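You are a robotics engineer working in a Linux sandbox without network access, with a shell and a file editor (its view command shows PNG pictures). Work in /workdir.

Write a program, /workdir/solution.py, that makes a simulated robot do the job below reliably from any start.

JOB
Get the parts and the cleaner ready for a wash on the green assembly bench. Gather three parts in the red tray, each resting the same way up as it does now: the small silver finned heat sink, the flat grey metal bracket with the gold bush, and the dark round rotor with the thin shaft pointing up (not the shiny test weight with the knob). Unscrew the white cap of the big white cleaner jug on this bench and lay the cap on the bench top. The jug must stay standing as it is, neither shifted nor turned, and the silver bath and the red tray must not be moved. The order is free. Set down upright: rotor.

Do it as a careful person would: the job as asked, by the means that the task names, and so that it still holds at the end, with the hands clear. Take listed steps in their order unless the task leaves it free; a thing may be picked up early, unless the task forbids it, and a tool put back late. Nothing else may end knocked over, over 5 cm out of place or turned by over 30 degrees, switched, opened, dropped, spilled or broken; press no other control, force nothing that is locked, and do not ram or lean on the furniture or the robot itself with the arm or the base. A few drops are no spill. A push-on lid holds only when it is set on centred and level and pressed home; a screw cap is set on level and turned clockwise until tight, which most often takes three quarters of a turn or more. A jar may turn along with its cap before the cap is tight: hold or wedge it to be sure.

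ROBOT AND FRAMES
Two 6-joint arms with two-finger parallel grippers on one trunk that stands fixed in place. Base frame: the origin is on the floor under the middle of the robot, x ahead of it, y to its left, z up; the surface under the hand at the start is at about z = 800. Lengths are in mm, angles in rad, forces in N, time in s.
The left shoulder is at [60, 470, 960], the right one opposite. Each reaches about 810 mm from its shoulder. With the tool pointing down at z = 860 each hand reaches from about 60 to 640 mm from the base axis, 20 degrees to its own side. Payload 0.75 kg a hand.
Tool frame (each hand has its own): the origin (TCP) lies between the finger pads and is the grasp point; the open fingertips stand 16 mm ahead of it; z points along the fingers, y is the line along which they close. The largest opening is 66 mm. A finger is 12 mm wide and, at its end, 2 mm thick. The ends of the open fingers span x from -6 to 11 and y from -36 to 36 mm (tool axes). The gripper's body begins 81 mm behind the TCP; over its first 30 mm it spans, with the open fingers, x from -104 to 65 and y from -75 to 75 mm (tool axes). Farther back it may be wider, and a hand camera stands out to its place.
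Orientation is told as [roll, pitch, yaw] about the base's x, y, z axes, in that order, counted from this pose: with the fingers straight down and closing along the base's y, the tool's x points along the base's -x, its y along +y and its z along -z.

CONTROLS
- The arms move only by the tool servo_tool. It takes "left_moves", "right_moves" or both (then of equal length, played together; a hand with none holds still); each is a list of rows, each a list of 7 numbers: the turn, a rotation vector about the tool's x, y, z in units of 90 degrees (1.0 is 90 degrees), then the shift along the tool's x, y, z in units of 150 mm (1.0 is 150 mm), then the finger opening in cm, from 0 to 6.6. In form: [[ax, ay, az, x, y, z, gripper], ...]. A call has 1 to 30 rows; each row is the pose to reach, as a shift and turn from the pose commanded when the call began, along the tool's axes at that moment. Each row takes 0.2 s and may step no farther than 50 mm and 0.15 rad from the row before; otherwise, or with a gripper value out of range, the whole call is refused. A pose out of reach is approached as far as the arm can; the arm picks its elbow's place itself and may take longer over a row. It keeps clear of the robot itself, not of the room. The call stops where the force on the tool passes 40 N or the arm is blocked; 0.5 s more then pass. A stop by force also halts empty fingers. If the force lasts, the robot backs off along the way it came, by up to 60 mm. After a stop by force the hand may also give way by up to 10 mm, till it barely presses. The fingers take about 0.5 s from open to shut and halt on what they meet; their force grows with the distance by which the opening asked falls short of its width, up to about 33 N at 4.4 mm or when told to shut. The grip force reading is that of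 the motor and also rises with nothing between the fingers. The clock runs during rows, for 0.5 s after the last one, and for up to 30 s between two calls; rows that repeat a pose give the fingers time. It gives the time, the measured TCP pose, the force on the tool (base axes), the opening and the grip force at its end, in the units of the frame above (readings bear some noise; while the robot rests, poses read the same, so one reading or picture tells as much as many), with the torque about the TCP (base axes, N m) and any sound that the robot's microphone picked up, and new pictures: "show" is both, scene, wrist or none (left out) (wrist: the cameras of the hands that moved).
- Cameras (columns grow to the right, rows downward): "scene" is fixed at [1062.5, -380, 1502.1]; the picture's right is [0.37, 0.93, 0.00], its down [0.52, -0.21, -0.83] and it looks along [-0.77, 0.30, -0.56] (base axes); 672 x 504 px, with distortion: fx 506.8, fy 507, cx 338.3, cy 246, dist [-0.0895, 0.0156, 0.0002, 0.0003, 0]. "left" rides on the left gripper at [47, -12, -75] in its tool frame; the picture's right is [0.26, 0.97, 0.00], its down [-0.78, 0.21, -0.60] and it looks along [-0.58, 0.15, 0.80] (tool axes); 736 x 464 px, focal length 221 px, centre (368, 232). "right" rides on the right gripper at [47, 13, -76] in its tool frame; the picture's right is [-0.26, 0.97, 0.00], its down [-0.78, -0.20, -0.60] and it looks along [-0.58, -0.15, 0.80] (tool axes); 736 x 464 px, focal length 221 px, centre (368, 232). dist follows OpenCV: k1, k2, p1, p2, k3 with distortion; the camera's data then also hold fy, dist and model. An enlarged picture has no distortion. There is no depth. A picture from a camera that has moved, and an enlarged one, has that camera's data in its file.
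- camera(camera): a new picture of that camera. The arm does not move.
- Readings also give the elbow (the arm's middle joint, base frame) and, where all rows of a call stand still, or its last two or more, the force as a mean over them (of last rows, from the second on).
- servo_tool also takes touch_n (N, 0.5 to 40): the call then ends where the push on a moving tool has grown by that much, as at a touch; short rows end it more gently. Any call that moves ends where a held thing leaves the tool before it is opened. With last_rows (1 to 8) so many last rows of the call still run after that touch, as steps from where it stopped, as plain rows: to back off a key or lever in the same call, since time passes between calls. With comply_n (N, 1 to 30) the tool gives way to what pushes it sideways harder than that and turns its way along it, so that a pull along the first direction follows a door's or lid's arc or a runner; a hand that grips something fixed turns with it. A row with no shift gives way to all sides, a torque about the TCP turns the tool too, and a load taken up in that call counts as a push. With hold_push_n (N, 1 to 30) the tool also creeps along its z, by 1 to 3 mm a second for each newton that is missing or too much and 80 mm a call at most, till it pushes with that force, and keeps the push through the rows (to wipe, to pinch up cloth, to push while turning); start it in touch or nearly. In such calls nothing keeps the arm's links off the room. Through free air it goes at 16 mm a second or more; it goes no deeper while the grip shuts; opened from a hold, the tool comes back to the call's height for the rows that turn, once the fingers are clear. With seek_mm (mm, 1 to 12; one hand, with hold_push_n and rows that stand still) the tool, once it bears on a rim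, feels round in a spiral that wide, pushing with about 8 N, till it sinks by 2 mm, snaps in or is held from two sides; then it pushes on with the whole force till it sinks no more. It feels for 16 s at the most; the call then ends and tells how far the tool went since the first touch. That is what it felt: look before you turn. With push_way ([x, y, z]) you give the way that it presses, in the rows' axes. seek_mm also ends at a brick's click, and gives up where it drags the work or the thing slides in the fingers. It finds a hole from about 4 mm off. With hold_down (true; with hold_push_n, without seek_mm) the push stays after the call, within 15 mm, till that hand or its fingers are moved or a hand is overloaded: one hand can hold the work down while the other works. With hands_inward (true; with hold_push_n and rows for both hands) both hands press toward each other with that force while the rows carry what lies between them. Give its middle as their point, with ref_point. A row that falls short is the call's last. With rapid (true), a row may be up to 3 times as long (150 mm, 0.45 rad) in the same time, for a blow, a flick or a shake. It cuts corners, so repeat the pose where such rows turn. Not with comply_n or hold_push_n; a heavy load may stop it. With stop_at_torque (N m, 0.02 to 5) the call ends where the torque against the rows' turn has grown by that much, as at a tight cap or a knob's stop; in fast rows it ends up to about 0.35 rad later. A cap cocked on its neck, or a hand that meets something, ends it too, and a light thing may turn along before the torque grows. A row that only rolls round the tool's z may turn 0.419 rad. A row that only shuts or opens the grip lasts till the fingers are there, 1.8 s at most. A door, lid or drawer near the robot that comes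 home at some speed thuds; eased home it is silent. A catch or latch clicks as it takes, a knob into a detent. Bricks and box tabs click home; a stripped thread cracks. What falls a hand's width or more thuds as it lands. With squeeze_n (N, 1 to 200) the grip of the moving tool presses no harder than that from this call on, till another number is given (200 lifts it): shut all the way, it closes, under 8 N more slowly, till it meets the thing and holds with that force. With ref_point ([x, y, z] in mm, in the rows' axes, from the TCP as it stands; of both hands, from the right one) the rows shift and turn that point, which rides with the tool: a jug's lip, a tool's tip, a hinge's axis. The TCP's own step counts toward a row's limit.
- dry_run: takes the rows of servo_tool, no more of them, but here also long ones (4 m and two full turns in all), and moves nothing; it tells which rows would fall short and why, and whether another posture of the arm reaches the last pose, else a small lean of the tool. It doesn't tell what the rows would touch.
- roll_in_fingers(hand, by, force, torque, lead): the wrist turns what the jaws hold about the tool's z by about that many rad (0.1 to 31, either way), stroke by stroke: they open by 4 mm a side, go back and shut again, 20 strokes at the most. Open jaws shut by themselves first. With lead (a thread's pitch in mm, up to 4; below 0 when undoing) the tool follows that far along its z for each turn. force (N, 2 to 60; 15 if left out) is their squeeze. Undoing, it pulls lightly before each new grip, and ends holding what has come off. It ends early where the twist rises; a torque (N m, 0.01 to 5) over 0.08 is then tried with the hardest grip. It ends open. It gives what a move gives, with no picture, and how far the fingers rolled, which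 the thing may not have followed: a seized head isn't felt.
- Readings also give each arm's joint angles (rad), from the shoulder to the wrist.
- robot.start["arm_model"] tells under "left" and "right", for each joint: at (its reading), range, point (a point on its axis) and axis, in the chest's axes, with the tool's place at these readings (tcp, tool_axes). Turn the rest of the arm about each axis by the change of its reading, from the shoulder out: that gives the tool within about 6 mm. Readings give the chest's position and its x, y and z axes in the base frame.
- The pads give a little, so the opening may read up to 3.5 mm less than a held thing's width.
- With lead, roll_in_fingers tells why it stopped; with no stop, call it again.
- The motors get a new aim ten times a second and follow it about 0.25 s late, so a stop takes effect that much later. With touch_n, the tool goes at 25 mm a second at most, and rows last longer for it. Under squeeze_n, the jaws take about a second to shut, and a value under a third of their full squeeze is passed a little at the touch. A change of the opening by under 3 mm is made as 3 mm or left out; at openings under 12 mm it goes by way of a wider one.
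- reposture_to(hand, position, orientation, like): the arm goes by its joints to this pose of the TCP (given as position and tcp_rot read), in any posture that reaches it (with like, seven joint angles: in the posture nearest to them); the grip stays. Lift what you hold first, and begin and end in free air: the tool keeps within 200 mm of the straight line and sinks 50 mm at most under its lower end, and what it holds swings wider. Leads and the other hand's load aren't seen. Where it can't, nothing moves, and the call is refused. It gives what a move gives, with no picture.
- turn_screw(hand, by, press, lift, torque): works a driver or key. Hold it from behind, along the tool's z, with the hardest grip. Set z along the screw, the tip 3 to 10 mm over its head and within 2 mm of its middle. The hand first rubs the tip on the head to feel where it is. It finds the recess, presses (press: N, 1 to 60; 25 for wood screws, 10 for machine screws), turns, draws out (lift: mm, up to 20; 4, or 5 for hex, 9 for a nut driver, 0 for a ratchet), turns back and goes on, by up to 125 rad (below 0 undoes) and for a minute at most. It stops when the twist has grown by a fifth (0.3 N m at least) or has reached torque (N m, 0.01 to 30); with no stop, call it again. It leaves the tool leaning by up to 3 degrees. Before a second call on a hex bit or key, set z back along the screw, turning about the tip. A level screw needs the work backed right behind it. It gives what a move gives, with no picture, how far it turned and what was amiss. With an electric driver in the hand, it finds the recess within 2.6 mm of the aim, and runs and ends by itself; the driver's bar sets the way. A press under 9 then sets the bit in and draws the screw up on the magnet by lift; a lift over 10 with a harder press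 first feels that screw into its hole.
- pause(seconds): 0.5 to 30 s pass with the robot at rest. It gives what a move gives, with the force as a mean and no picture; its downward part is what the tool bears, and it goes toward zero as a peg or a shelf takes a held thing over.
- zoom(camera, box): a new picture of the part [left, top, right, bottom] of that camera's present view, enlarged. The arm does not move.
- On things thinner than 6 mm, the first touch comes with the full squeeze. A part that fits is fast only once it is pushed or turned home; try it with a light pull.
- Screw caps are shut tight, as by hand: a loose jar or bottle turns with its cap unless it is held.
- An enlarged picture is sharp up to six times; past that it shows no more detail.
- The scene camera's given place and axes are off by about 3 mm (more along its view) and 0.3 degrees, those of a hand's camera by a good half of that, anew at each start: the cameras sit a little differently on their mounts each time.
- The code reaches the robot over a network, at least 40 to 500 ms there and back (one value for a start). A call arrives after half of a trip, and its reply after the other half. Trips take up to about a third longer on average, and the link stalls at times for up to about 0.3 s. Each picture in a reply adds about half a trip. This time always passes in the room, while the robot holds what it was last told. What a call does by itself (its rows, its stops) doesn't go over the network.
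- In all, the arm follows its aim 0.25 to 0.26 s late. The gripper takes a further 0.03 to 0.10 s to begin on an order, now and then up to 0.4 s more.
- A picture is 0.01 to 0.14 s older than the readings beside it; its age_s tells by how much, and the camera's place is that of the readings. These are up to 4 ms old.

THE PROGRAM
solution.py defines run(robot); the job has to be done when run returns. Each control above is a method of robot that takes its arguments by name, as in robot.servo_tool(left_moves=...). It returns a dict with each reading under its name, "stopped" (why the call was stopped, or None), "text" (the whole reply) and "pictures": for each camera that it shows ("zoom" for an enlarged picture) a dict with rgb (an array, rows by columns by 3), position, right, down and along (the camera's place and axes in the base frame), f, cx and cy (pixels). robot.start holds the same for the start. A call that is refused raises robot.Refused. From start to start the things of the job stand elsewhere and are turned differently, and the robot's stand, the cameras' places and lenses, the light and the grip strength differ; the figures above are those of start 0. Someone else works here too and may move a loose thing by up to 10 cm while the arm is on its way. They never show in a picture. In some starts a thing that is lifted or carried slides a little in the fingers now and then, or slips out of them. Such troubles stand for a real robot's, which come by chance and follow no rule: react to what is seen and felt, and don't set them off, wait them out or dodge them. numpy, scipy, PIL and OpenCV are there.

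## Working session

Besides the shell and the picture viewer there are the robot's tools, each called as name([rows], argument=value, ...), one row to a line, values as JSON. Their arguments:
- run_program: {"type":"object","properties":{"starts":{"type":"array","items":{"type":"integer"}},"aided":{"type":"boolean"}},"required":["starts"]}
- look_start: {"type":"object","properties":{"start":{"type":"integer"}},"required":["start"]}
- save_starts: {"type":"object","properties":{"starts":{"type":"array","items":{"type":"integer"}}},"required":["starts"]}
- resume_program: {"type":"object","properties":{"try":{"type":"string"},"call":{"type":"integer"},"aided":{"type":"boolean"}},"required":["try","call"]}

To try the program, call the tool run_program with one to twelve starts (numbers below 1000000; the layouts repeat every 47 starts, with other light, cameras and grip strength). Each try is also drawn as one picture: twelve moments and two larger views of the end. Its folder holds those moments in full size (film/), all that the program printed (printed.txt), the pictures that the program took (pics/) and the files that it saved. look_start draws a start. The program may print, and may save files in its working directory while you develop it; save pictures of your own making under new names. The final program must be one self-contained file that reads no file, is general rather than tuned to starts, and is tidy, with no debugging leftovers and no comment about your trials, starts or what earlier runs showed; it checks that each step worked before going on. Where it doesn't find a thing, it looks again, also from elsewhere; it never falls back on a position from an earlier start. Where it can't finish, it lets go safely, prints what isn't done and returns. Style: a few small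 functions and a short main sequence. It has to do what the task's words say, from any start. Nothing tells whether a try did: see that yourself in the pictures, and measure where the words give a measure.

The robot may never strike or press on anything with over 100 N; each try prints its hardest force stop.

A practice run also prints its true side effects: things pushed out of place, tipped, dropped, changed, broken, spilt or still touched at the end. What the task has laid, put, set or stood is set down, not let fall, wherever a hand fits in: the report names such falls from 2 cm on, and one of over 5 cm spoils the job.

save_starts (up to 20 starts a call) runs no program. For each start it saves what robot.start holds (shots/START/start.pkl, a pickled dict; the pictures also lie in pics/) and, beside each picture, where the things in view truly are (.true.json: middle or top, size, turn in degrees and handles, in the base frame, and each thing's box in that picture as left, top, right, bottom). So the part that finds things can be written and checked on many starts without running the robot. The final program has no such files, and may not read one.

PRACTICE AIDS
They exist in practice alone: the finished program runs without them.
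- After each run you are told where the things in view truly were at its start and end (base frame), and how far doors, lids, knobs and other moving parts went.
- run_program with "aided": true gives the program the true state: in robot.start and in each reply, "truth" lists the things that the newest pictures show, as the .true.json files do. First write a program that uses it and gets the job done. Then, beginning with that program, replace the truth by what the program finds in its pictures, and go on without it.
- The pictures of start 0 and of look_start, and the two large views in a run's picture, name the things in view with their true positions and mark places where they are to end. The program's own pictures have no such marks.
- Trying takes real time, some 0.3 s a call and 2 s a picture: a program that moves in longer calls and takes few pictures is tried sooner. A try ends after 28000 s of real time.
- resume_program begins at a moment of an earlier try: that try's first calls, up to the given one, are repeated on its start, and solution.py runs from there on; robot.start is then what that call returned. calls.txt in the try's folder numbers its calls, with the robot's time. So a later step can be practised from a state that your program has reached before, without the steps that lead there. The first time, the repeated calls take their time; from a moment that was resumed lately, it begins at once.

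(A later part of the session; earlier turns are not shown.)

run_program(starts=[1,7,13,16,20], aided=true)

```text
start 1: the program ran to its end; ended at 76 s after 47 calls; force stops 0; side effects: none; picture: runs/033_start1/film.png
truly, at the start (base frame, mm): heat sink middle [483.0, -299.0, 811.0], turned 101.0 degrees; tray middle [438.0, 43.0, 811.0], turned 124.0 degrees; bracket middle [640.0, -258.0, 811.0], turned -2.0 degrees; magnet rotor middle [611.0, -44.0, 825.0], turned -99.0 degrees; cleaner jug middle [449.0, 352.0, 997.0], turned 0.0 degrees; assembly bench top top [704.0, 550.0, 800.0], turned -90.0 degrees; cleaner jug cap middle [404.0, 352.0, 1108.0], turned 0.0 degrees; ultrasonic bath middle [445.0, 355.0, 890.0], turned 0.0 degrees
truly, at the end (base frame, mm): heat sink middle [436.0, -138.0, 811.0], turned 68.0 degrees; tray middle [438.0, 44.0, 811.0], turned 124.0 degrees; bracket middle [640.0, -258.0, 811.0], turned -2.0 degrees; magnet rotor middle [611.0, -44.0, 825.0], turned -99.0 degrees; cleaner jug middle [449.0, 352.0, 997.0], turned 0.0 degrees; assembly bench top top [704.0, 550.0, 800.0], turned -90.0 degrees; cleaner jug cap middle [404.0, 352.0, 1108.0], turned 0.0 degrees; ultrasonic bath middle [445.0, 355.0, 890.0], turned 0.0 degrees
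truly, parts that move: control unit screw slides from 0 (shut) to 6 (open) mm: 6 at the start, 6 to 6 on the way, 6 at the end; bracket bush slides from 0 (shut) to 8 (open) mm: 0 at the start, 0 to 0 on the way, 0 at the end; control unit lid turns from 0 (shut) to 110 (open) degrees: -0 at the start, -0 to -0 on the way, -0 at the end; connector pin row slides from 0 (shut) to 6 (open) mm: 0 at the start, 0 to 0 on the way, 0 at the end; ultrasonic bath timer knob turns from 0 (shut) to 270 (open) degrees: 0 at the start, 0 to 0 on the way, 0 at the end
gather: SABOTAGE
likely) if not self.taken_up(name, match[1])]
                                                       ~~~~~~~~~~~~~^^^^^^^^^^^^^^^^
  File "solution.py", line 762, in taken_up
    return self.tries[name] and any(middle.distance(self.things[other]) < 35 for other in known)
                                ~~~^^^^^^^^^^^^^^^^^^^^^^^^^^^^^^^^^^^^^^^^^^^^^^^^^^^^^^^^^^^^^
  File "solution.py", line 762, in <genexpr>
    return self.tries[name] and any(middle.distance(self.things[other]) < 35 for other in known)
                                                    ~~~~~~~~~~~^^^^^^^
KeyError: 'rotor'

start 7: the program ran to its end; ended at 52 s after 48 calls; force stops 0; side effects: rough sink tipped; rough sink was dropped, not set down; picture: runs/033_start7/film.png
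truly, at the start (base frame, mm): heat sink middle [523.0, -164.0, 811.0], turned -77.0 degrees; tray middle [455.0, 62.0, 811.0], turned 81.0 degrees; bracket middle [557.0, -311.0, 811.0], turned -115.0 degrees; magnet rotor middle [731.0, -336.0, 825.0], turned -173.0 degrees; cleaner jug middle [499.0, 294.0, 997.0], turned 0.0 degrees; assembly bench top top [754.0, 400.0, 800.0], turned -90.0 degrees; cleaner jug cap middle [454.0, 294.0, 1108.0], turned 0.0 degrees; ultrasonic bath middle [495.0, 298.0, 890.0], turned 0.0 degrees; bracket bush middle [557.0, -311.0, 823.0], slid to 0.0 (shut 0.0, open 8.0)
truly, at the end (base frame, mm): heat sink middle [494.0, -131.0, 811.0], turned 115.0 degrees; tray middle [455.0, 62.0, 811.0], turned 81.0 degrees; bracket middle [557.0, -311.0, 811.0], turned -115.0 degrees; magnet rotor middle [731.0, -336.0, 825.0], turned -173.0 degrees; cleaner jug middle [499.0, 294.0, 997.0], turned 0.0 degrees; assembly bench top top [754.0, 400.0, 800.0], turned -90.0 degrees; cleaner jug cap middle [454.0, 294.0, 1108.0], turned 0.0 degrees; ultrasonic bath middle [495.0, 298.0, 890.0], turned 0.0 degrees; bracket bush middle [557.0, -311.0, 823.0], slid to 0.0 (shut 0.0, open 8.0)
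truly, parts that move: bracket bush slides from 0 (shut) to 8 (open) mm: 0 at the start, 0 to 0 on the way, 0 at the end; ultrasonic bath timer knob turns from 0 (shut) to 270 (open) degrees: 0 at the start, 0 to 0 on the way, 0 at the end; ultrasonic bath power button slides from 0 (shut) to 2 (open) mm: -0 at the start, -0 to -0 on the way, -0 at the end; control unit lid turns from 0 (shut) to 110 (open) degrees: -0 at the start, -0 to -0 on the way, -0 at the end; connector pin row slides from 0 (shut) to 6 (open) mm: 0 at the start, 0 to 0 on the way, 0 at the end; control unit screw slides from 0 (shut) to 6 (open) mm: 6 at the start, 0 to 6 on the way, 0 at the end
gather: SABOTAGE
likely) if not self.taken_up(name, match[1])]
                                                       ~~~~~~~~~~~~~^^^^^^^^^^^^^^^^
  File "solution.py", line 762, in taken_up
    return self.tries[name] and any(middle.distance(self.things[other]) < 35 for other in known)
                                ~~~^^^^^^^^^^^^^^^^^^^^^^^^^^^^^^^^^^^^^^^^^^^^^^^^^^^^^^^^^^^^^
  File "solution.py", line 762, in <genexpr>
    return self.tries[name] and any(middle.distance(self.things[other]) < 35 for other in known)
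                                                    ~~~~~~~~~~~^^^^^^^
KeyError: 'rotor'

start 13: the program ran to its end; ended at 112 s after 75 calls; force stops 0; side effects: rough sink tipped; picture: runs/033_start13/film.png
truly, at the start (base frame, mm): heat sink middle [402.0, -307.0, 811.0], turned 81.0 degrees; tray middle [417.0, -41.0, 811.0], turned -178.0 degrees; bracket middle [493.0, -434.0, 811.0], turned 98.0 degrees; magnet rotor middle [645.0, -439.0, 825.0], turned -169.0 degrees; cleaner jug middle [399.0, 195.0, 997.0], turned 0.0 degrees; assembly bench top top [654.0, 400.0, 800.0], turned -90.0 degrees; cleaner jug cap middle [354.0, 195.0, 1108.0], turned 0.0 degrees; bracket bush middle [493.0, -434.0, 823.0], slid to 0.0 (shut 0.0, open 8.0); ultrasonic bath middle [395.0, 199.0, 890.0], turned 0.0 degrees
truly, at the end (base frame, mm): heat sink middle [344.0, -64.0, 815.0], turned 56.0 degrees; tray middle [417.0, -41.0, 811.0], turned -177.0 degrees; bracket middle [436.0, -53.0, 815.0], turned -90.0 degrees; magnet rotor middle [645.0, -439.0, 825.0], turned -169.0 degrees; cleaner jug middle [399.0, 195.0, 997.0], turned 0.0 degrees; assembly bench top top [654.0, 400.0, 800.0], turned -90.0 degrees; cleaner jug cap middle [354.0, 195.0, 1108.0], turned 0.0 degrees; ultrasonic bath middle [395.0, 199.0, 890.0], turned 0.0 degrees
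truly, parts that move: bracket bush slides from 0 (shut) to 8 (open) mm: 0 at the start, 0 to 0 on the way, 0 at the end; ultrasonic bath timer knob turns from 0 (shut) to 270 (open) degrees: 0 at the start, 0 to 0 on the way, 0 at the end; control unit screw slides from 0 (shut) to 6 (open) mm: 6 at the start, 0 to 6 on the way, 6 at the end; ultrasonic bath power button slides from 0 (shut) to 2 (open) mm: -0 at the start, -0 to -0 on the way, -0 at the end; control unit lid turns from 0 (shut) to 110 (open) degrees: -0 at the start, -0 to -0 on the way, -0 at the end; connector pin row slides from 0 (shut) to 6 (open) mm: 0 at the start, 0 to 0 on the way, 0 at the end; control unit lid turns from 0 (shut) to 110 (open) degrees: -0 at the start, -0 to -0 on the way, -0 at the end; control unit lid turns from 0 (shut) to 110 (open) degrees: -0 at the start, -0 to -0 on the way, -0 at the end
gather: SABOTAGE
likely) if not self.taken_up(name, match[1])]
                                                       ~~~~~~~~~~~~~^^^^^^^^^^^^^^^^
  File "solution.py", line 762, in taken_up
    return self.tries[name] and any(middle.distance(self.things[other]) < 35 for other in known)
                                ~~~^^^^^^^^^^^^^^^^^^^^^^^^^^^^^^^^^^^^^^^^^^^^^^^^^^^^^^^^^^^^^
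  File "solution.py", line 762, in <genexpr>
    return self.tries[name] and any(middle.distance(self.things[other]) < 35 for other in known)
                                                    ~~~~~~~~~~~^^^^^^^
KeyError: 'rotor'

start 16: the program ran to its end; ended at 69 s after 55 calls; force stops 0; side effects: rough sink was dropped, not set down; picture: runs/033_start16/film.png
truly, at the start (base frame, mm): heat sink middle [381.0, -295.0, 811.0], turned -144.0 degrees; tray middle [454.0, 36.0, 811.0], turned -148.0 degrees; bracket middle [519.0, -276.0, 811.0], turned -95.0 degrees; magnet rotor middle [711.0, -137.0, 825.0], turned 14.0 degrees; cleaner jug middle [449.0, 341.0, 997.0], turned 0.0 degrees; assembly bench top top [704.0, 550.0, 800.0], turned -90.0 degrees; cleaner jug cap middle [404.0, 341.0, 1108.0], turned 0.0 degrees; ultrasonic bath middle [445.0, 345.0, 890.0], turned 0.0 degrees; bracket bush middle [519.0, -276.0, 823.0], slid to 0.0 (shut 0.0, open 8.0)
truly, at the end (base frame, mm): heat sink middle [369.0, -111.0, 811.0], turned -153.0 degrees; tray middle [454.0, 36.0, 811.0], turned -148.0 degrees; bracket middle [519.0, -276.0, 811.0], turned -95.0 degrees; magnet rotor middle [711.0, -137.0, 825.0], turned 14.0 degrees; cleaner jug middle [449.0, 341.0, 997.0], turned 0.0 degrees; assembly bench top top [704.0, 550.0, 800.0], turned -90.0 degrees; cleaner jug cap middle [404.0, 341.0, 1108.0], turned 0.0 degrees; ultrasonic bath middle [445.0, 345.0, 890.0], turned 0.0 degrees; bracket bush middle [519.0, -276.0, 823.0], slid to 0.0 (shut 0.0, open 8.0)
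truly, parts that move: bracket bush slides from 0 (shut) to 8 (open) mm: 0 at the start, 0 to 0 on the way, 0 at the end; control unit screw slides from 0 (shut) to 6 (open) mm: 6 at the start, 6 to 6 on the way, 6 at the end; control unit lid turns from 0 (shut) to 110 (open) degrees: -0 at the start, -0 to -0 on the way, -0 at the end; connector pin row slides from 0 (shut) to 6 (open) mm: 0 at the start, 0 to 0 on the way, 0 at the end
gather: SABOTAGE
likely) if not self.taken_up(name, match[1])]
                                                       ~~~~~~~~~~~~~^^^^^^^^^^^^^^^^
  File "solution.py", line 762, in taken_up
    return self.tries[name] and any(middle.distance(self.things[other]) < 35 for other in known)
                                ~~~^^^^^^^^^^^^^^^^^^^^^^^^^^^^^^^^^^^^^^^^^^^^^^^^^^^^^^^^^^^^^
  File "solution.py", line 762, in <genexpr>
    return self.tries[name] and any(middle.distance(self.things[other]) < 35 for other in known)
                                                    ~~~~~~~~~~~^^^^^^^
KeyError: 'rotor'

start 20: the program ran to its end; ended at 85 s after 70 calls; force stops 0; side effects: none; picture: runs/033_start20/film.png
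truly, at the start (base frame, mm): heat sink middle [430.0, -274.0, 811.0], turned 7.0 degrees; tray middle [425.0, -10.0, 811.0], turned -166.0 degrees; bracket middle [448.0, -200.0, 811.0], turned 171.0 degrees; magnet rotor middle [614.0, -305.0, 825.0], turned -91.0 degrees; cleaner jug middle [399.0, 245.0, 997.0], turned 0.0 degrees; assembly bench top top [654.0, 450.0, 800.0], turned -90.0 degrees; cleaner jug cap middle [354.0, 245.0, 1108.0], turned 0.0 degrees; ultrasonic bath middle [395.0, 249.0, 890.0], turned 0.0 degrees
truly, at the end (base frame, mm): heat sink middle [427.0, -277.0, 811.0], turned 10.0 degrees; tray middle [425.0, -10.0, 811.0], turned -166.0 degrees; bracket middle [442.0, -5.0, 815.0], turned -75.0 degrees; magnet rotor middle [614.0, -305.0, 825.0], turned -91.0 degrees; cleaner jug middle [399.0, 245.0, 997.0], turned 0.0 degrees; assembly bench top top [654.0, 450.0, 800.0], turned -90.0 degrees; cleaner jug cap middle [354.0, 245.0, 1108.0], turned 0.0 degrees; ultrasonic bath middle [395.0, 249.0, 890.0], turned 0.0 degrees
truly, parts that move: bracket bush slides from 0 (shut) to 8 (open) mm: 0 at the start, 0 to 0 on the way, 0 at the end; ultrasonic bath timer knob turns from 0 (shut) to 270 (open) degrees: 0 at the start, 0 to 0 on the way, 0 at the end; control unit screw slides from 0 (shut) to 6 (open) mm: 6 at the start, 0 to 6 on the way, 6 at the end; control unit lid turns from 0 (shut) to 110 (open) degrees: -0 at the start, -0 to -0 on the way, -0 at the end; ultrasonic bath power button slides from 0 (shut) to 2 (open) mm: -0 at the start, -0 to -0 on the way, -0 at the end; connector pin row slides from 0 (shut) to 6 (open) mm: 0 at the start, 0 to 0 on the way, 0 at the end; control unit lid turns from 0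 (shut) to 110 (open) degrees: -0 at the start, -0 to -0 on the way, -0 at the end; control unit lid turns from 0 (shut) to 110 (open) degrees: -0 at the start, -0 to -0 on the way, -0 at the end
gather: stopped in row 5 (right hand): the held thing left the tool; the commanded pose is now the measured one
likely) if not self.taken_up(name, match[1])]
                                                       ~~~~~~~~~~~~~^^^^^^^^^^^^^^^^
  File "solution.py", line 762, in taken_up
    return self.tries[name] and any(middle.distance(self.things[other]) < 35 for other in known)
                                ~~~^^^^^^^^^^^^^^^^^^^^^^^^^^^^^^^^^^^^^^^^^^^^^^^^^^^^^^^^^^^^^
  File "solution.py", line 762, in <genexpr>
    return self.tries[name] and any(middle.distance(self.things[other]) < 35 for other in known)
                                                    ~~~~~~~~~~~^^^^^^^
KeyError: 'rotor'
```

```bash
cd /workdir; ls; cat mk.sh; cat mks2.sh; wc -l core.py; cat core.py | sed -n 1,420p
```

```text
act.py
cal.py
const.py
core.py
core_v1.py
core_v2.py
core_v3.py
core_v4.py
core_v5.py
crops.py
dbg.py
dev.py
exp1.py
exp2.py
exp3.py
exp4.py
exp5.py
f.sh
kin.py
lg.sh
lib0.py
lst.py
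mk.sh
mks.sh
mks2.sh
mont.py
ov.py
pics
rein.py
res.sh
runs
sab.py
sab2.py
see.py
shots
sm.sh
solution.py
start0
t1.py
t10.py
t11.py
t12.py
t13.py
t14.py
t15.py
t16.py
t17.py
t18.py
t1b.py
t2.py
t20.py
t21.py
t22.py
t3.py
t30.py
t31.py
t32.py
t33.py
t34.py
t35.py
t36.py
t37.py
t38.py
t4.py
t5.py
t6.py
t7.py
t8.py
t9.py
tt.py
v
v30.png
vis0.py
#!/bin/sh
cat core.py dbg.py > solution.py
#!/bin/sh
# mks.sh "['rotor']" "['bracket','heat sink']" seed
(cat core.py dbg.py; echo "SABLIST = $1; SKIP = $2; SEED = ${3:-0}"; cat sab2.py) > solution.py
1002 core.py
"""Gather the heat sink, the bracket and the rotor in the red tray, and take the cap off the cleaner jug.

Things are found by matching their outlines in the scene camera's pictures, and are then
measured from close by with the hand's own camera. Lengths are in mm, angles in rad.
"""
from collections import Counter, namedtuple
from contextlib import suppress
from itertools import chain, combinations, permutations, product
from operator import itemgetter

import cv2
import numpy as np
from scipy.optimize import least_squares
from scipy.spatial.transform import Rotation

BENCH = 800.0       # height of the bench top
FLOOR = 4.0         # thickness of the tray's floor and walls
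OPEN = 66.0         # widest finger opening
CARRY = 70.0        # how high things are lifted to be carried
CLEAR = 940.0       # height at which the empty hand crosses the bench
LEVEL = 0.13        # a part that seems tilted by less than this stands flat
TIPPED = 1.1        # a part tilted by more than this has tipped over
STRETCHED = 0.7     # with the elbow bent less than this, friction reads as a large force
STROKES = 7         # strokes after which the cap is tried with a pull
STROKE = 1.5        # turn of the cap in one stroke; the jug's handle leaves no room for more
LINK, HAND = 303.0, 200.0   # length of upper arm and forearm, and from the wrist to the grasp point
LEADS = np.array([[-4, -30, -12, 0, -6, -4], [3, 5, 9, 5, 2, 4]]) / 1000   # how far joints trail, going down and up
TOOL_ALONG_X = np.array([[0, 0, 1], [0, 1, 0], [-1, 0, 0]])
UP = np.array([0.0, 0.0, 1.0])
PARTS = ('bracket', 'heat sink', 'rotor')
FIRST = itemgetter(0)
DICE = np.random.default_rng(0)


class Trouble(Exception):
    """A step did not work out."""


# ---------------------------------------------------------------- geometry

def turn(vector):
    return Rotation.from_rotvec(vector).as_matrix()


def spin_between(start, end):
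    return Rotation.from_matrix(end @ start.T).as_rotvec()


def righting(way):
    """The turn that makes a direction vertical, if it is not far from that."""
    return turn(np.cross(way, UP) / np.linalg.norm(way))


class Pose(namedtuple('Pose', 'place axes')):
    def of(self, points):
        return np.asarray(points) @ self.axes.T + self.place

    def then(self, other):
        return Pose(self.of(other.place), self.axes @ other.axes)

    def raised(self, height):
        return Pose(self.place + UP * height, self.axes)

    def backed(self, length, ahead=0):
        return Pose(self.of([-ahead, 0, -length]), self.axes)

    @property
    def inverse(self):
        return Pose(-self.place @ self.axes, self.axes.T)

    def distance(self, other):
        return np.linalg.norm((self.place - other.place)[:2])

    @property
    def yaw(self):
        return np.arctan2(-self.axes[0, 1], self.axes[1, 1])

    @property
    def tilt(self):
        return np.arccos(np.clip(self.axes[2, 2], -1, 1))


def standing(place, yaw=0.0):
    return Pose(np.array(place, float), turn(UP * yaw))


def tool_axes(heading, lean):
    """Fingers down, leaning out towards `heading` and closing across it."""
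    return turn(UP * heading) @ turn([0, -lean, 0]) * [-1, 1, -1]


def grid_round(centre, reach):
    ticks = np.arange(-reach, reach + 1, 10)
    return np.dstack(np.meshgrid(ticks, ticks, 0)) + centre


def disc(radius, *heights, at=(0, 0)):
    angles = np.linspace(0, 2 * np.pi, 36, endpoint=False)
    return np.array([[at[0] + radius * np.cos(a), at[1] + radius * np.sin(a), z]
                     for z in heights for a in angles])


def slab(length, width, *heights, at=(0, 0), bevel=0):
    corners = [(length / 2 - bevel, width / 2), (length / 2, width / 2 - bevel)]
    return np.array([[at[0] + i * x, at[1] + j * y, z] for z in heights
                     for x, y in corners for i in (-1, 1) for j in (-1, 1)])


# ---------------------------------------------------------------- what the things look like

# A piece is a convex body whose outline shows in one colour channel: it is higher (+1)
# or lower (-1) there than what lies round it, or either (0).
Piece = namedtuple('Piece', 'corners channel sign weight')


class Shape(namedtuple('Shape', 'pieces grain period sure tipped', defaults=[()])):
    """Pieces, finest detail, the turn after which it looks the same, the score of a sure match,
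    and the pieces that show when it has tipped over so that its x, y or z axis is vertical."""

    @property
    def corners(self):
        return np.vstack([piece.corners for piece in self.pieces])

    @property
    def box(self):
        return self.corners.min(0), self.corners.max(0)

    @property
    def radius(self):
        return np.hypot(*self.corners[:, :2].T).max()

    def turned(self, axes):
        tilt = Pose(None, axes).tilt
        pieces = self.tipped[np.abs(axes[2]).argmax()] if tilt > TIPPED else self.pieces
        return self._replace(pieces=[piece._replace(corners=piece.corners @ axes.T) for piece in pieces],
                             period=self.period if tilt < LEVEL else 2 * np.pi)

    def resting(self, place, axes):
        """Its pose when it is turned like this and its lowest point is at the height of `place`."""
        heights = np.vstack([self.corners, self.corners * [1, 1, 0]]) @ axes[2]
        return Pose(place - UP * heights.min(), axes)


CAP_BASE = 297      # height of the cap's lower edge on the jug; bath and jug are placed by the cap's axis
SINK, FINS = Piece(slab(50, 40, 0, 22), 'colour', -1, 3), 6.9 * np.arange(-3.5, 4)
SHAPES = {
    'bracket': Shape([Piece(slab(90, 50, 8), 'pale', 1, 4),
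                      Piece(disc(3.8, 8, at=(37, 15)), 'light', -1, 1),
                      Piece(disc(3.8, 8, at=(-37, -15)), 'light', -1, 1),
                      Piece(disc(11, 22, 31.5), 'gold', 1, 2)], 2, np.pi, .7),
    'heat sink': Shape([SINK] + [Piece(slab(1.8, 40, 22, at=(x, 0)), 'pale', 1, 1) for x in FINS], 1.3, np.pi, .72,
                       [[SINK, Piece(slab(0, 40, 0, 22, at=(-25, 0)), 'pale', 0, 4),
                         Piece(slab(0, 40, 4.5, 22, at=(-25, 0)), 'light', 1, 2)],
                        [SINK, Piece(slab(50, 0, 0, 4, at=(0, 20)), 'pale', 1, 3)]
                        + [Piece(slab(1.8, 0, 4, 22, at=(x, 20)), 'pale', 1, 1) for x in FINS],
                        [SINK, Piece(slab(50, 40, 0), 'pale', 0, 6)]]),
    'rotor': Shape([Piece(disc(18.5, .5, 23), 'light', -1, 2), Piece(disc(18.4, 23), 'light', 0, 3),
                    Piece(disc(3.7, 26, 49.6), 'light', 0, .7), Piece(disc(3.5, 50), 'pale', 1, 1.3)], 1.5, 0, .76,
                   [[Piece(disc(18.5, .5, 23), 'light', -1, 3), Piece(disc(3.7, 26, 49.6), 'light', 0, 1),
                     Piece(disc(3.7, 26, 49.6), 'colour', -1, 1)]] * 3),
    'tray': Shape([Piece(slab(240, 160, 0, 22), 'red', 1, 1)], 4, np.pi, .68),
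    'bath': Shape([Piece(slab(270, 176, 180, at=(42, 3)), 'pale', 1, 2),
                   Piece(slab(215, 122, 180, at=(42, 3)), 'pale', -1, 2),
                   Piece(slab(170, 110, 259, at=(45, 0), bevel=19), 'pale', 1, 2),
                   Piece(disc(22.5, CAP_BASE, CAP_BASE + 22), 'pale', 1, 3)], 3.5, 2 * np.pi, .5),
    'cap': Shape([Piece(disc(22, 22), 'pale', 0, 2), Piece(disc(22.5, 0, 21), 'pale', 0, 1)], 1.5, 0, .7),
}

# The tilts at which a part that has slipped out of the fingers may come to rest.
UPRIGHT, LYING, OVERTURNED = [(0, 0)], [(np.pi / 2, 0)], [(np.pi, 0), (0, np.pi / 2)]
LEANING, PERCHED = [(0, 0), (.4, 0), (0, .4), (.3, .3), (.3, -.3)], [(np.pi / 2, .4), (np.pi / 2, -.4)]
FALLEN = {'bracket': LEANING, 'heat sink': LYING + OVERTURNED + LEANING + PERCHED, 'rotor': LYING}

# Width between the pads, opening before they shut, height of the fingertips, the hand's headings
# with their costs, and by how much the fingers may stop short when the thing has fallen.
Grip = namedtuple('Grip', 'width ready tips angles short', defaults=[(0,)])
ANY_WAY = [(angle, 0) for angle in np.arange(24) * np.pi / 12]
GRIPS = {
    'bracket': Grip(36, 44, 7, [(a + b, abs(a)) for a in np.linspace(-.75, .75, 7) for b in (0, np.pi)]),
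    'heat sink': Grip(40, 60, 7, [(0, 0), (np.pi, 0), (np.pi / 2, 2), (-np.pi / 2, 2)], (0, 6, 12)),
    'rotor': Grip(37, 56, 5, ANY_WAY),
    'cap': Grip(45, 58, 3, ANY_WAY),
}

# One finger, from the face of its pad outwards, and the front of the gripper's body (tool frame).
FINGER = np.array([(x, y, z) for xs, ys, z in [((-6, 11), (0, 3), 16), ((-9, 12), (0, 18), 0),
                                               ((-12, 14), (0, 42), -20), ((-22, 17), (0, 45), -50)]
                   for x in xs for y in ys], float)
BODY = np.array([(x, y, -81) for x, y in [(65, 0), (65, 30), (25, 75), (-40, 75), (-104, 45), (-104, 0)]])


# ---------------------------------------------------------------- pictures

def project(pic, points):
    """Pixel places of base-frame points."""
    rays = np.asarray(points, float) - pic['position']
    depth = np.maximum(rays @ pic['along'], 1)
    flat = np.stack([rays @ pic['right'] / depth, rays @ pic['down'] / depth], -1)
    if pic.get('dist') is not None:
        r2 = np.minimum((flat ** 2).sum(-1, keepdims=True), 2)
        flat = flat * (1 + pic['dist'][0] * r2 + pic['dist'][1] * r2 ** 2)
    return flat * [pic['f'], pic.get('fy', pic['f'])] + [pic['cx'], pic['cy']]


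def pixels_per_mm(pic, point):
    return pic['f'] / max((point - pic['position']) @ pic['along'], 30)


def carried(pic, start, end):
    """The picture as if its camera had gone along from one pose to another."""
    spin = end.axes @ start.axes.T
    return {**pic, 'position': end.place + spin @ (pic['position'] - start.place),
            **{key: spin @ pic[key] for key in ('right', 'down', 'along')}}


def enlarge(robot, name, camera, centre, reach, height):
    """An enlarged picture of the space within `reach` of `centre`."""
    pixels = project(camera, disc(reach, 0, height) + centre)
    size = np.array(camera['rgb'].shape[1::-1])
    corner = np.clip(pixels.min(0), 0, size - 40)
    box = np.append(corner, np.clip(pixels.max(0), corner + 40, size))
    return robot.zoom(camera=name, box=box.astype(int).tolist())['pictures']['zoom']


def channels(pic, blur):
    """Colour channels on a log scale, unknown (NaN) where the fingers hide the view."""
    r, g, b = cv2.split(np.log(cv2.GaussianBlur(pic['rgb'].astype(np.float32), (0, 0), max(blur, .3)) + 12))
    pale, light = np.minimum(np.minimum(r, g), b), np.maximum(np.maximum(r, g), b)
    planes = {'pale': pale, 'light': light, 'colour': light - pale, 'gold': r - b, 'red': r - g}
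    for plane in planes.values():
        plane[pic.get('hidden', [])] = np.nan
    return planes


def sample(plane, pixels):
    return cv2.remap(plane, (pixels - .5).astype(np.float32), None, cv2.INTER_LINEAR,
                     borderMode=cv2.BORDER_CONSTANT, borderValue=np.nan)


def outline(corners, flat, step):
    """Points along the outline of a convex body that is seen as `flat`, with inward normals."""
    ring = cv2.convexHull(flat.astype(np.float32), returnPoints=False)[:, 0]
    ring = np.append(ring, ring[0])
    sides = np.diff(flat[ring], axis=0)
    lengths = np.linalg.norm(sides, axis=1) + 1e-9
    count = int(np.clip(lengths.sum() / step, 10, 120))
    along = np.interp((np.arange(count) + .5) / count * lengths.sum(),
                      np.append(0, lengths.cumsum()), np.arange(len(ring)))
    k, part = along.astype(int), along[:, None] % 1
    points = corners[ring[k]] * (1 - part) + corners[ring[k + 1]] * part
    return points, sides[k, ::-1] * [-1, 1] / lengths[k, None]


def signed(response, sign):
    return response * sign if sign else np.abs(response)


def search(pic, shape, centre, reach, keep, any_yaw):
    """The upright poses round `centre` at which the shape's outlines best match the picture's edges."""
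    grain, eye = shape.grain, pic['position']
    inner, rim = int(reach / grain), int(shape.radius / grain) + 12
    span, ticks = 2 * inner + 1, np.arange(-inner - rim, inner + rim + 1) * grain
    xs, ys = np.meshgrid(centre[0] + ticks, centre[1] + ticks)
    planes = channels(pic, .4 * grain * pixels_per_mm(pic, centre + UP * shape.box[1]))
    layers = {}

    def slopes(channel, z):
        if (channel, z) not in layers:
            level = sample(planes[channel], project(pic, np.dstack([xs, ys, np.full_like(xs, z)])))
            slope = np.dstack([cv2.Sobel(level, -1, 1, 0), cv2.Sobel(level, -1, 0, 1)]) / 8
            layers[channel, z] = cv2.split(np.nan_to_num(slope / (np.linalg.norm(slope, axis=2, keepdims=True) + .02)))
        return layers[channel, z]

    def onto(points, z):
        return (eye + (points - eye) * ((z - eye[2]) / (points[:, 2] - eye[2]))[:, None])[:, :2]

    best, best_yaw = np.full((span, span), -np.inf), np.zeros((span, span))
    yaws = np.arange(0, shape.period + .001, 2.4 * grain / shape.radius)
    if shape.period and not any_yaw:
        yaws = np.arange(-4, 5) * yaws[1]
    for yaw in yaws:
        total = np.zeros((span, span), np.float32)
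        for piece in shape.pieces:
            corners = standing(centre, yaw).of(piece.corners)
            points, normals = outline(corners, onto(corners, corners[:, 2].mean()), 5 * grain)
            heights = centre[2] + np.round((points[:, 2] - centre[2]) / 7.5) * 7.5
            cells = np.round((onto(points, heights) - centre[:2]) / grain).astype(int).clip(-rim, rim) + rim
            for (i, j), z, normal in zip(cells, heights, normals * piece.weight / len(points)):
                gx, gy = (slope[j:j + span, i:i + span] for slope in slopes(piece.channel, z))
                total += signed(cv2.addWeighted(gx, normal[0], gy, normal[1], 0), piece.sign)
        best_yaw[total > best] = yaw
        best = np.maximum(best, total)
    peaks = np.argwhere(best == cv2.dilate(best, np.ones((9, 9))))
    return [standing([xs[0, i + rim], ys[j + rim, 0], centre[2]], best_yaw[j, i])
            for j, i in peaks[np.argsort(-best[tuple(peaks.T)])[:keep]]]


def edges(pic, planes, shape, pose, offsets, half):
    """For points along the shape's outlines: how well an edge fits at each offset (pixels) across them."""
    found = []
    for piece in shape.pieces:
        points, normals = outline(piece.corners, project(pic, pose.of(piece.corners)), 4 * half)
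        spots = project(pic, pose.of(points))[:, None] + normals[:, None] * offsets[:, None]
        across, along = (sample(planes[piece.channel], spots + way[:, None] * half)
                         - sample(planes[piece.channel], spots - way[:, None] * half)
                         for way in (normals, normals[:, ::-1] * [-1, 1]))
        fit = signed(across, piece.sign) / (np.hypot(across, along) + .04)
        found.append((points, normals, spots, fit, np.full(len(points), piece.weight / len(points))))
    return map(np.concatenate, zip(*found))


def refine(pic, shape, start, slack):
    """Pull the outlines onto the picture's edges; `slack` is how far height and tilt may give.

    Returns a score from 0 to 1 for how well they then fit, and the pose."""
    scale = pixels_per_mm(pic, start.place + UP * shape.box[1])
    planes, half = channels(pic, .3 * scale), max(.8, .3 * scale)
    give = np.array([50, 50, 100 * slack, slack, slack, 1 if shape.period else .001])
    middle = start.of(np.mean(shape.box, 0))

    def changed(x):
        return Pose(middle + x[:3] + turn(x[3:]) @ (start.place - middle), turn(x[3:]) @ start.axes)

    change = np.zeros(6)
    for reach in np.array([2.5, 2, 1.5, 1, .7, .5]) * shape.grain * scale + .7:
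        offsets = np.linspace(-reach, reach, 41)
        points, normals, spots, fit, weights = edges(pic, planes, shape, changed(change), offsets, half)
        fit = np.nan_to_num(fit) * np.exp(-.3 * (offsets / reach) ** 2)
        targets = spots[np.arange(len(fit)), fit.argmax(1)]
        trust = np.sqrt(40 * weights / weights.sum()) * (fit.max(1) > .2)

        def errors(x):
            miss = ((project(pic, changed(x).of(points)) - targets) * normals).sum(1)
            return np.append(np.arctan(miss / (reach / 3)) * trust, x / give)
        change = least_squares(errors, change, method='lm', x_scale=[1, 1, 1, .02, .02, .02], max_nfev=40).x
    *_, fit, weights = edges(pic, planes, shape, changed(change), np.array([-1, 0, 1]) * max(.5, .4 * scale), half)
    fit = fit.max(1)
    return np.nansum(fit * weights) / max(weights[~np.isnan(fit)].sum(), .6 * weights.sum()), changed(change)


def matches(pic, shape, guess, reach, slack=.005, keep=4, any_yaw=True):
    """Scores and poses of the best matches that lie within `reach` of `guess` and are tilted like it."""
    shape = shape.turned(guess.axes)
    found = [refine(pic, shape, start, slack) for start in search(pic, shape, guess.place, reach, keep, any_yaw)]
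    return [(score, Pose(pose.place, pose.axes @ guess.axes)) for score, pose in found]


def ranked(scored):
    return sorted(scored, key=FIRST, reverse=True)


def best_of(scored):
    return max(scored, key=FIRST)


# ---------------------------------------------------------------- arms

def joints_for(shoulder, pose):
    """The angles of an arm's six joints for one or many poses of its tool."""
    wrist = pose.place - HAND * pose.axes[..., 2] - shoulder
    length = np.linalg.norm(wrist, axis=-1)
    swing, rise = np.arctan2(wrist[..., 1], wrist[..., 0]), np.arcsin(wrist[..., 2] / length)
    fold = np.arccos(np.minimum(length / (2 * LINK), .985))
    forearm = Rotation.from_euler('ZY', np.stack([swing, fold - rise], -1))
    hand = (forearm.inv() * Rotation.from_matrix(pose.axes @ TOOL_ALONG_X.T)).as_euler('XYX')
    return np.concatenate([np.stack([swing, -fold - rise, 2 * fold], -1), hand], -1)


def pose_for(shoulder, joints):
    upper = Rotation.from_euler('ZY', joints[:2]).as_matrix()
    forearm = upper @ turn([0, joints[2], 0])
    hand = forearm @ Rotation.from_euler('XYX', joints[3:]).as_matrix()
    return Pose(shoulder + (LINK * (upper + forearm) + HAND * hand)[:, 0], hand @ TOOL_ALONG_X)


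def wrapped(angle, period=2 * np.pi):
    return (angle + period / 2) % period - period / 2


def steps(start, end, stride, twist=.13):
    """Poses along the straight way from one pose to another, evenly spaced."""
    shift, spin = end.place - start.place, spin_between(start.axes, end.axes)
    count = int(max(np.linalg.norm(shift) / stride, np.linalg.norm(spin) / twist)) + 1
    return [Pose(start.place + shift * k / count, turn(spin * k / count) @ start.axes) for k in range(1, count + 1)]


class Arm:
    """One arm. Each joint trails its command by its friction, so commands lead by as much as was last seen."""

    def __init__(self, robot, side):
        self.robot, self.side = robot, side
        self.shoulder = robot.start['chest position'] + np.array([60, 470 if side == 'left' else -470, 0])
        self.cells = np.array([[self.shoulder[0] + x, self.shoulder[1] / 2 + y, BENCH]
                               for x in (280, 620) for y in (-170, 170)])   # the bench in its reach, in four pieces
        self.opening = OPEN
        self.skew = np.eye(3)       # how the hand is turned from its reading; this goes round with the shoulder
        self.leads = LEADS.copy()
        self.read(robot.start)
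        self.aim = self.home = self.last_held = self.reading
        self.camera = robot.start['pictures'][side]

    def read(self, reply):
        axes = Rotation.from_euler('xyz', reply[self.side + '_tcp_rot']).as_matrix() * [-1, 1, -1]
        self.reading = Pose(np.array(reply[self.side + '_position'], float), axes)
        self.gap = reply[self.side + '_finger_gap']
        if self.opening == 0:
            self.last_held = self.reading

    def bearing(self, place):
        return np.arctan2(place[..., 1] - self.shoulder[1], place[..., 0] - self.shoulder[0])

    def skew_at(self, place):
        around = turn(UP * self.bearing(place))
        return around @ self.skew @ around.T

    @property
    def pose(self):
        return Pose(self.reading.place, self.skew_at(self.reading.place) @ self.reading.axes)

    def play(self, aims):
```

```bash
cd /workdir; sed -n 420,720p core.py
```

```text
    def play(self, aims):
        """Command these poses one after the other; tells why the arm stopped, if it did."""
        for first in range(0, len(aims), 30):
            rows = [[*spin_between(self.aim.axes, aim.axes) @ self.aim.axes / (np.pi / 2),
                     *(aim.place - self.aim.place) @ self.aim.axes / 150, self.opening / 10]
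                    for aim in aims[first:first + 30]]
            reply = self.robot.servo_tool(**{self.side + '_moves': np.array(rows).tolist()})
            self.read(reply)
            stopped = reply['stopped'] or ('out of reach' in reply['text'] and 'out of reach')
            if stopped or 'the measured one' in reply['text']:
                self.aim = self.reading
                return stopped
            self.aim = aims[first + len(rows) - 1]

    def follow(self, path):
        """Go along these poses, slowly where the arm is stretched; tells why the arm stopped, if it did."""
        last = joints_for(self.shoulder, self.reading)
        lead, aims, ways = wrapped(joints_for(self.shoulder, self.aim) - last), [self.aim], np.full(6, -1)
        for pose in path + path[-1:]:
            joints = joints_for(self.shoulder, pose)
            moving = np.abs(wrapped(joints - last)) > .001
            ways[moving] = wrapped(joints - last)[moving] > 0
            lead[moving], last[moving] = self.leads[ways, range(6)][moving], joints[moving]
            aims += steps(aims[-1], pose_for(self.shoulder, joints + lead), 48 if joints[2] > STRETCHED else 10, .145)
        stopped = self.play(aims[1:])
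        if not stopped:
            lead = wrapped(joints_for(self.shoulder, self.aim) - joints_for(self.shoulder, self.reading))
            self.leads = (self.leads + .7 * (ways == [[0], [1]]) * (lead - self.leads)).clip(LEADS - .03, LEADS + .03)
        return stopped

    def move(self, target, stride=40):
        """One straight move, at most `stride` mm a row. A stretched arm may be stopped by its own friction: it goes on."""
        path = steps(self.reading, Pose(target.place, self.skew_at(target.place).T @ target.axes), stride)
        for _ in range(7):
            stopped = self.follow(path)
            if not stopped:
                return
            if 'force' not in stopped or joints_for(self.shoulder, self.reading)[2] > STRETCHED + .1:
                break
            nearest = np.argmin([pose.distance(self.reading) for pose in path])
            path = steps(self.reading, path[nearest], 8) + path[nearest + 1:]
        raise Trouble(stopped)

    def reach(self, target, within=8, stride=40):
        """Move until the tool is measured at the target; returns the distance that is left."""
        for _ in range(4):
            self.move(target, stride)
            miss = np.linalg.norm(target.place - self.pose.place)
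            if miss < within:
                break
        return miss

    def cross(self, target, stride=40):
        """Move to a far target, turning the hand the way round that the wrist allows and tilting it no more than needed."""
        start, end = (joints_for(self.shoulder, pose) for pose in (self.pose, target))
        if np.abs(end - start)[[0, 3, 5]].sum() > 2.6:
            half = pose_for(self.shoulder, (start + end) / 2).axes
            level = righting(half @ (self.pose.axes[2] + target.axes[2]))
            self.move(Pose((self.pose.place + target.place) / 2, level @ half), stride)
        self.move(target, stride)

    def travel(self, target, within=8):
        """Go up, across and down to the target."""
        if self.pose.distance(target) > 60:
            if self.pose.place[2] < CLEAR - 10:
                self.move(self.pose.raised(CLEAR - self.pose.place[2]))
            self.cross(target.raised(max(CLEAR - target.place[2], 0)))
        self.reach(target, within)

    def park(self):
        if self.pose.distance(self.home) > 40:
            self.travel(self.home, 40)

    def grip(self, opening):
        self.opening = opening
        self.play([self.aim])

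    def roll(self, angle):
        """Turn about the fingers' axis, anticlockwise seen from above."""
        stopped = self.play(steps(self.aim, self.aim.then(standing([0, 0, 0], -angle)), 1, .3))
        if stopped:
            raise Trouble(stopped)

    def holds(self, name):
        return self.opening == 0 and GRIPS[name].width - 8 < self.gap < GRIPS[name].ready - 2

    def shut_on(self, name):
        self.grip(0)
        if not self.holds(name):
            raise Trouble(f'the fingers missed the {name}')

    def lookout(self, centre, height):
        """The pose from which the hand looks down on `centre` from that height."""
        bearing, far = self.bearing(centre), np.linalg.norm((centre - self.shoulder)[:2])
        radius = np.clip(far - .5 * (height - centre[2]), 300, 520)
        place = [*self.shoulder[:2] + radius * np.array([np.cos(bearing), np.sin(bearing)]), height]
        return Pose(np.array(place), tool_axes(bearing, max(np.arctan2(far - radius, height - centre[2]), .15)))

    def look(self, centre, reach, height):
        """An enlarged picture from the hand's camera, with the fingers marked as hiding the view."""
        pic = enlarge(self.robot, self.side, carried(self.camera, self.home, self.pose), centre, reach, height)
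        pic = carried(pic, self.reading, self.pose)
        hidden = np.zeros(pic['rgb'].shape[:2], np.uint8)
        finger = np.vstack([FINGER + [0, -1, 1], FINGER + [1, 4, 1], [[-70, 0, -50], [-70, 100, -50], [17, 100, -50]]])
        for side in (1, -1):
            corners = project(pic, self.pose.of((finger + [0, self.gap / 2, 0]) * [1, side, 1]))
            cv2.fillConvexPoly(hidden, cv2.convexHull(corners.astype(np.int32)), 1)
        return {**pic, 'hidden': hidden > 0}

    def inspect(self, name, guess, reach=40):
        """Where a thing near `guess` stands as seen from the hand. A slight tilt is put down to the hand's own skew."""
        shape, hand = SHAPES[name], self.pose
        turned = shape.turned(guess.axes)
        low, high = turned.box
        pic = self.look(guess.place + UP * low, turned.radius + reach / 2, high[2] - low[2])
        found = []
        for tilt in .06 * np.array([[0, 0, 0], [1, 0, 0], [-1, 0, 0], [0, 1, 0], [0, -1, 0]]):
            view = carried(pic, hand, Pose(hand.place, turn(tilt) @ hand.axes))
            for score, pose in matches(view, shape, guess, reach, .07, 2, False):
                back = turn(-tilt)
                found.append((score, Pose(hand.place + back @ (pose.place - hand.place), back @ pose.axes)))
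            if best_of(found)[0] > shape.sure + .1:
                break
        score, pose = best_of(found)
        if score < shape.sure - .17 or pose.axes[:, 2] @ guess.axes[:, 2] < np.cos(.5 if name in PARTS else .2):
            raise Trouble(f'the hand does not see the {name} where it was expected')
        if name in PARTS and pose.tilt > LEVEL:
            return pose
        fix = righting(pose.axes[:, 2])
        twist = wrapped(Pose(pose.place, fix @ pose.axes).yaw - guess.yaw)
        if shape.radius > 100 and abs(twist) < .12:
            fix, twist = turn(-UP * twist) @ fix, 0
        around = turn(UP * self.bearing(hand.place))
        self.skew = around.T @ fix @ around @ self.skew
        return standing(hand.place + fix @ (pose.place - hand.place), guess.yaw + twist)


# ---------------------------------------------------------------- planning

def grip_pose(name, angle, lean, short):
    """The tool's pose in the frame of the thing that it holds."""
    axes = tool_axes(angle, lean)
    pads = UP * (GRIPS[name].tips + 8 * abs(np.cos(lean)) + 5.5 * abs(np.sin(lean)))
    return Pose(pads - axes @ [2.5, 0, 8 + short], axes)


def release(name, grip):
    """The tool's pose as it sets the thing down; one held from the side is left tilted, to settle upright."""
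    lean = np.arctan2(-grip.axes[2, 0], -grip.axes[2, 2])
    return SHAPES[name].resting(np.zeros(3), turn(grip.axes[:, 1] * (lean - np.clip(lean, -.55, .85)))).then(grip)


def in_tray(things, points, margin=0):
    return (np.abs(things['tray'].inverse.of(points)[..., :2]) < SHAPES['tray'].box[1][:2] + margin).all()


def obstacles(things, but, place):
    """Boxes (pose, low corner, high corner) that a hand at work near `place` has to keep out of."""
    boxes = []
    for name, pose in things.items():
        low, high = SHAPES[name].box
        if name == 'tray' and in_tray(things, place):
            walls = np.array([[1, 0, 0], [-1, 0, 0], [0, 1, 0], [0, -1, 0]]) * (high - low - FLOOR)
            boxes += [(pose, low + wall, high + wall) for wall in walls]
        elif name != but:
            margin = 30 * (name == 'bath')
            boxes.append((pose, low - margin, high + margin))
    return boxes


def crowding(points, pose, low, high):
    """A cost for each set of points that rises steeply as it nears a box. An upright box goes on into the bench."""
    points = pose.inverse.of(points)
    gap = np.maximum(low - UP * 100 * (pose.tilt < TIPPED) - points, points - high).max(-1)
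    return np.exp((12 - gap.min(-1)) / 4)


def strain(arm, tool):
    """A cost for tool poses that leave the arm stretched, twisted or near its wrist's dead point."""
    total = 0
    for pose in (tool, tool.raised(CARRY)):
        *_, roll, bend, spin = joints_for(arm.shoulder, pose).T
        length = np.linalg.norm(pose.place - HAND * pose.axes[..., 2] - arm.shoulder, axis=-1)
        excess = np.array([(length - 575) / 10, (.38 - bend) / .1, (abs(roll) - 1.15) / .15, (abs(spin) - 2.3) / .15])
        total = total + (excess.clip(0) ** 2).sum(0) + .15 * spin ** 2
    return total


def hand_points(name, grip, spots, holding):
    """Points on the hand, and on the thing if it is held, for each of the thing's poses."""
    half = np.vstack([FINGER + [0, GRIPS[name].width / 2 + (6 if holding else 12), 0], BODY])
    points = grip.of(np.vstack([half, half * [1, -1, 1]]))
    if holding:
        points = np.vstack([points, list(product(*np.linspace(*SHAPES[name].box, 4).T[:2], [0]))])
    return points @ spots.axes.swapaxes(-1, -2) + spots.place[..., None, :]


def effort(arm, name, grip, spots, things, holding):
    """The cost of taking or setting down a thing at each of these poses with this grip."""
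    points = hand_points(name, grip, spots, holding)
    return (strain(arm, Pose(spots.place + spots.axes @ grip.place, spots.axes @ grip.axes))
            + sum(crowding(points, *box) for box in obstacles(things, name, spots.place))
            + 3 * (BENCH + 2 - points[..., 2].min(-1)).clip(0))


def spots_at(places):
    """All the ways to stand a thing at these places."""
    axes = turn(np.outer(np.arange(24) * np.pi / 12, UP))
    return Pose(np.repeat(places, len(axes), 0), np.tile(axes, (len(places), 1, 1)))


def best_spot(arm, name, grip, places, things):
    """The easiest way to stand the thing at one of these places."""
    spots = spots_at(places)
    k = np.argmin(effort(arm, name, grip, spots, things, True) + np.linalg.norm(spots.place - arm.pose.place, axis=1) / 500)
    return Pose(spots.place[k], spots.axes[k])


def clutter(pic):
    """For each pixel, a cost for what lies there other than bare bench."""
    planes = channels(pic, 1)
    return np.float32(~(planes['red'] < -.15) * (1.5 + 6 * (planes['pale'] > np.nanmedian(planes['pale']) + .5)))


def offers(arm, name, pic, places, things):
    """A varied choice of good ways to bring a part to one of these places: (cost, grip, spot) for each."""
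    part, busy, spots = things[name], clutter(pic), spots_at(places)
    lane = list(product((-14, 0, 14), [*range(-68, -35, 4), *range(36, 69, 4)], [8]))

    def taking(angle, extra, lean, short):
        grip = grip_pose(name, angle, lean, short)
        under_fingers = np.nan_to_num(sample(busy, project(pic, part.then(grip).of(lane))[None])).mean()
        left_tilted = np.linalg.norm(spin_between(grip.axes, release(name, grip).axes))
        return (effort(arm, name, grip, part, things, False) + under_fingers
                + extra + 3 * abs(lean) + short / 4 + 15 * left_tilted), grip

    leans = np.arange(-2.8, 2.9, .2) if part.tilt > TIPPED else np.arange(0, .8, .11)
    ways = product(leans, GRIPS[name].short if part.tilt > LEVEL else [0])
    takes = [min((taking(*angle, *way) for angle in GRIPS[name].angles), key=FIRST) for way in ways]
    takes = sorted(takes, key=FIRST)[:8]
    costs = [cost + effort(arm, name, release(name, grip), spots, things, True) for cost, grip in takes]
    chosen = np.argsort(costs - DICE.gumbel(0, 1.5, np.shape(costs)), axis=None)[:280]
    return [(costs[i][k], takes[i][1], Pose(spots.place[k], spots.axes[k]))
            for i, k in zip(*np.unravel_index(chosen, np.shape(costs)))]


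def plans(choices):
    """For each order of the parts, the offers that get least in each other's way: their cost and the first step."""
    clash = {}
    for early, late in permutations(choices, 2):
        points = np.array([hand_points(late, grip, spot, True) for _, grip, spot in choices[late]])
        clash[early, late] = np.array([crowding(points, spot, *SHAPES[early].box) for *_, spot in choices[early]])
    for order in permutations(choices):
        picks = np.ix_(*(range(len(choices[name])) for name in order))
        total = sum(np.float32([cost for cost, *_ in choices[name]])[pick] for name, pick in zip(order, picks))
        for (early, i), (late, k) in combinations(zip(order, picks), 2):
            total += clash[early, late][i, k]
        first = np.unravel_index(total.argmin(), total.shape)[0]
        yield total.min(), order[0], *choices[order[0]][first][1:]


def carry_height(name, start, end, things):
    """How high a thing has to be lifted to pass over the tray's wall and the parts near its way."""
    tops = [BENCH + 24]
    for other in set(PARTS).intersection(things) - {name}:
        corners = things[other].of(SHAPES[other].corners)
        apart = np.linalg.norm((corners[:, None] - np.linspace(start.place, end.place, 40))[..., :2], axis=-1)
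        tops += list(corners[apart.min(1) < SHAPES[name].radius + 20, 2] - 4)
    return max(tops) + 30 - BENCH


# ---------------------------------------------------------------- the job

class Job:
    def __init__(self, robot):
        self.robot = robot
        self.left, self.right = Arm(robot, 'left'), Arm(robot, 'right')
        self.things = {}                # where each thing was last seen
        self.pictures = {}              # the picture that it was found in
        self.doubts = []                # places where a closer look did not show the thing
        self.done = set()
        self.tries = Counter()          # how often the hand has gone for each part
        self.strokes = 0                # how many the cap has had
        self.cap_off = False
        self.scene_shift = np.zeros(3)  # from the scene camera's figures to the right hand's

    @property
    def missing(self):
        return [name for name in PARTS if name not in self.done]

    # ------------------------------------------------------------ looking

    def scene(self, centre, reach, height):
        pic = enlarge(self.robot, 'scene', self.robot.start['pictures']['scene'], centre, reach, height)
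        return {**pic, 'position': pic['position'] + self.scene_shift}

    def scene_views(self, arm):
        """Views of the bench within the arm's reach: whole, then piece by piece."""
        yield self.scene, arm.cells.mean(0), 390, UPRIGHT
        for cell in arm.cells:
            yield self.scene, cell, 220, UPRIGHT
```

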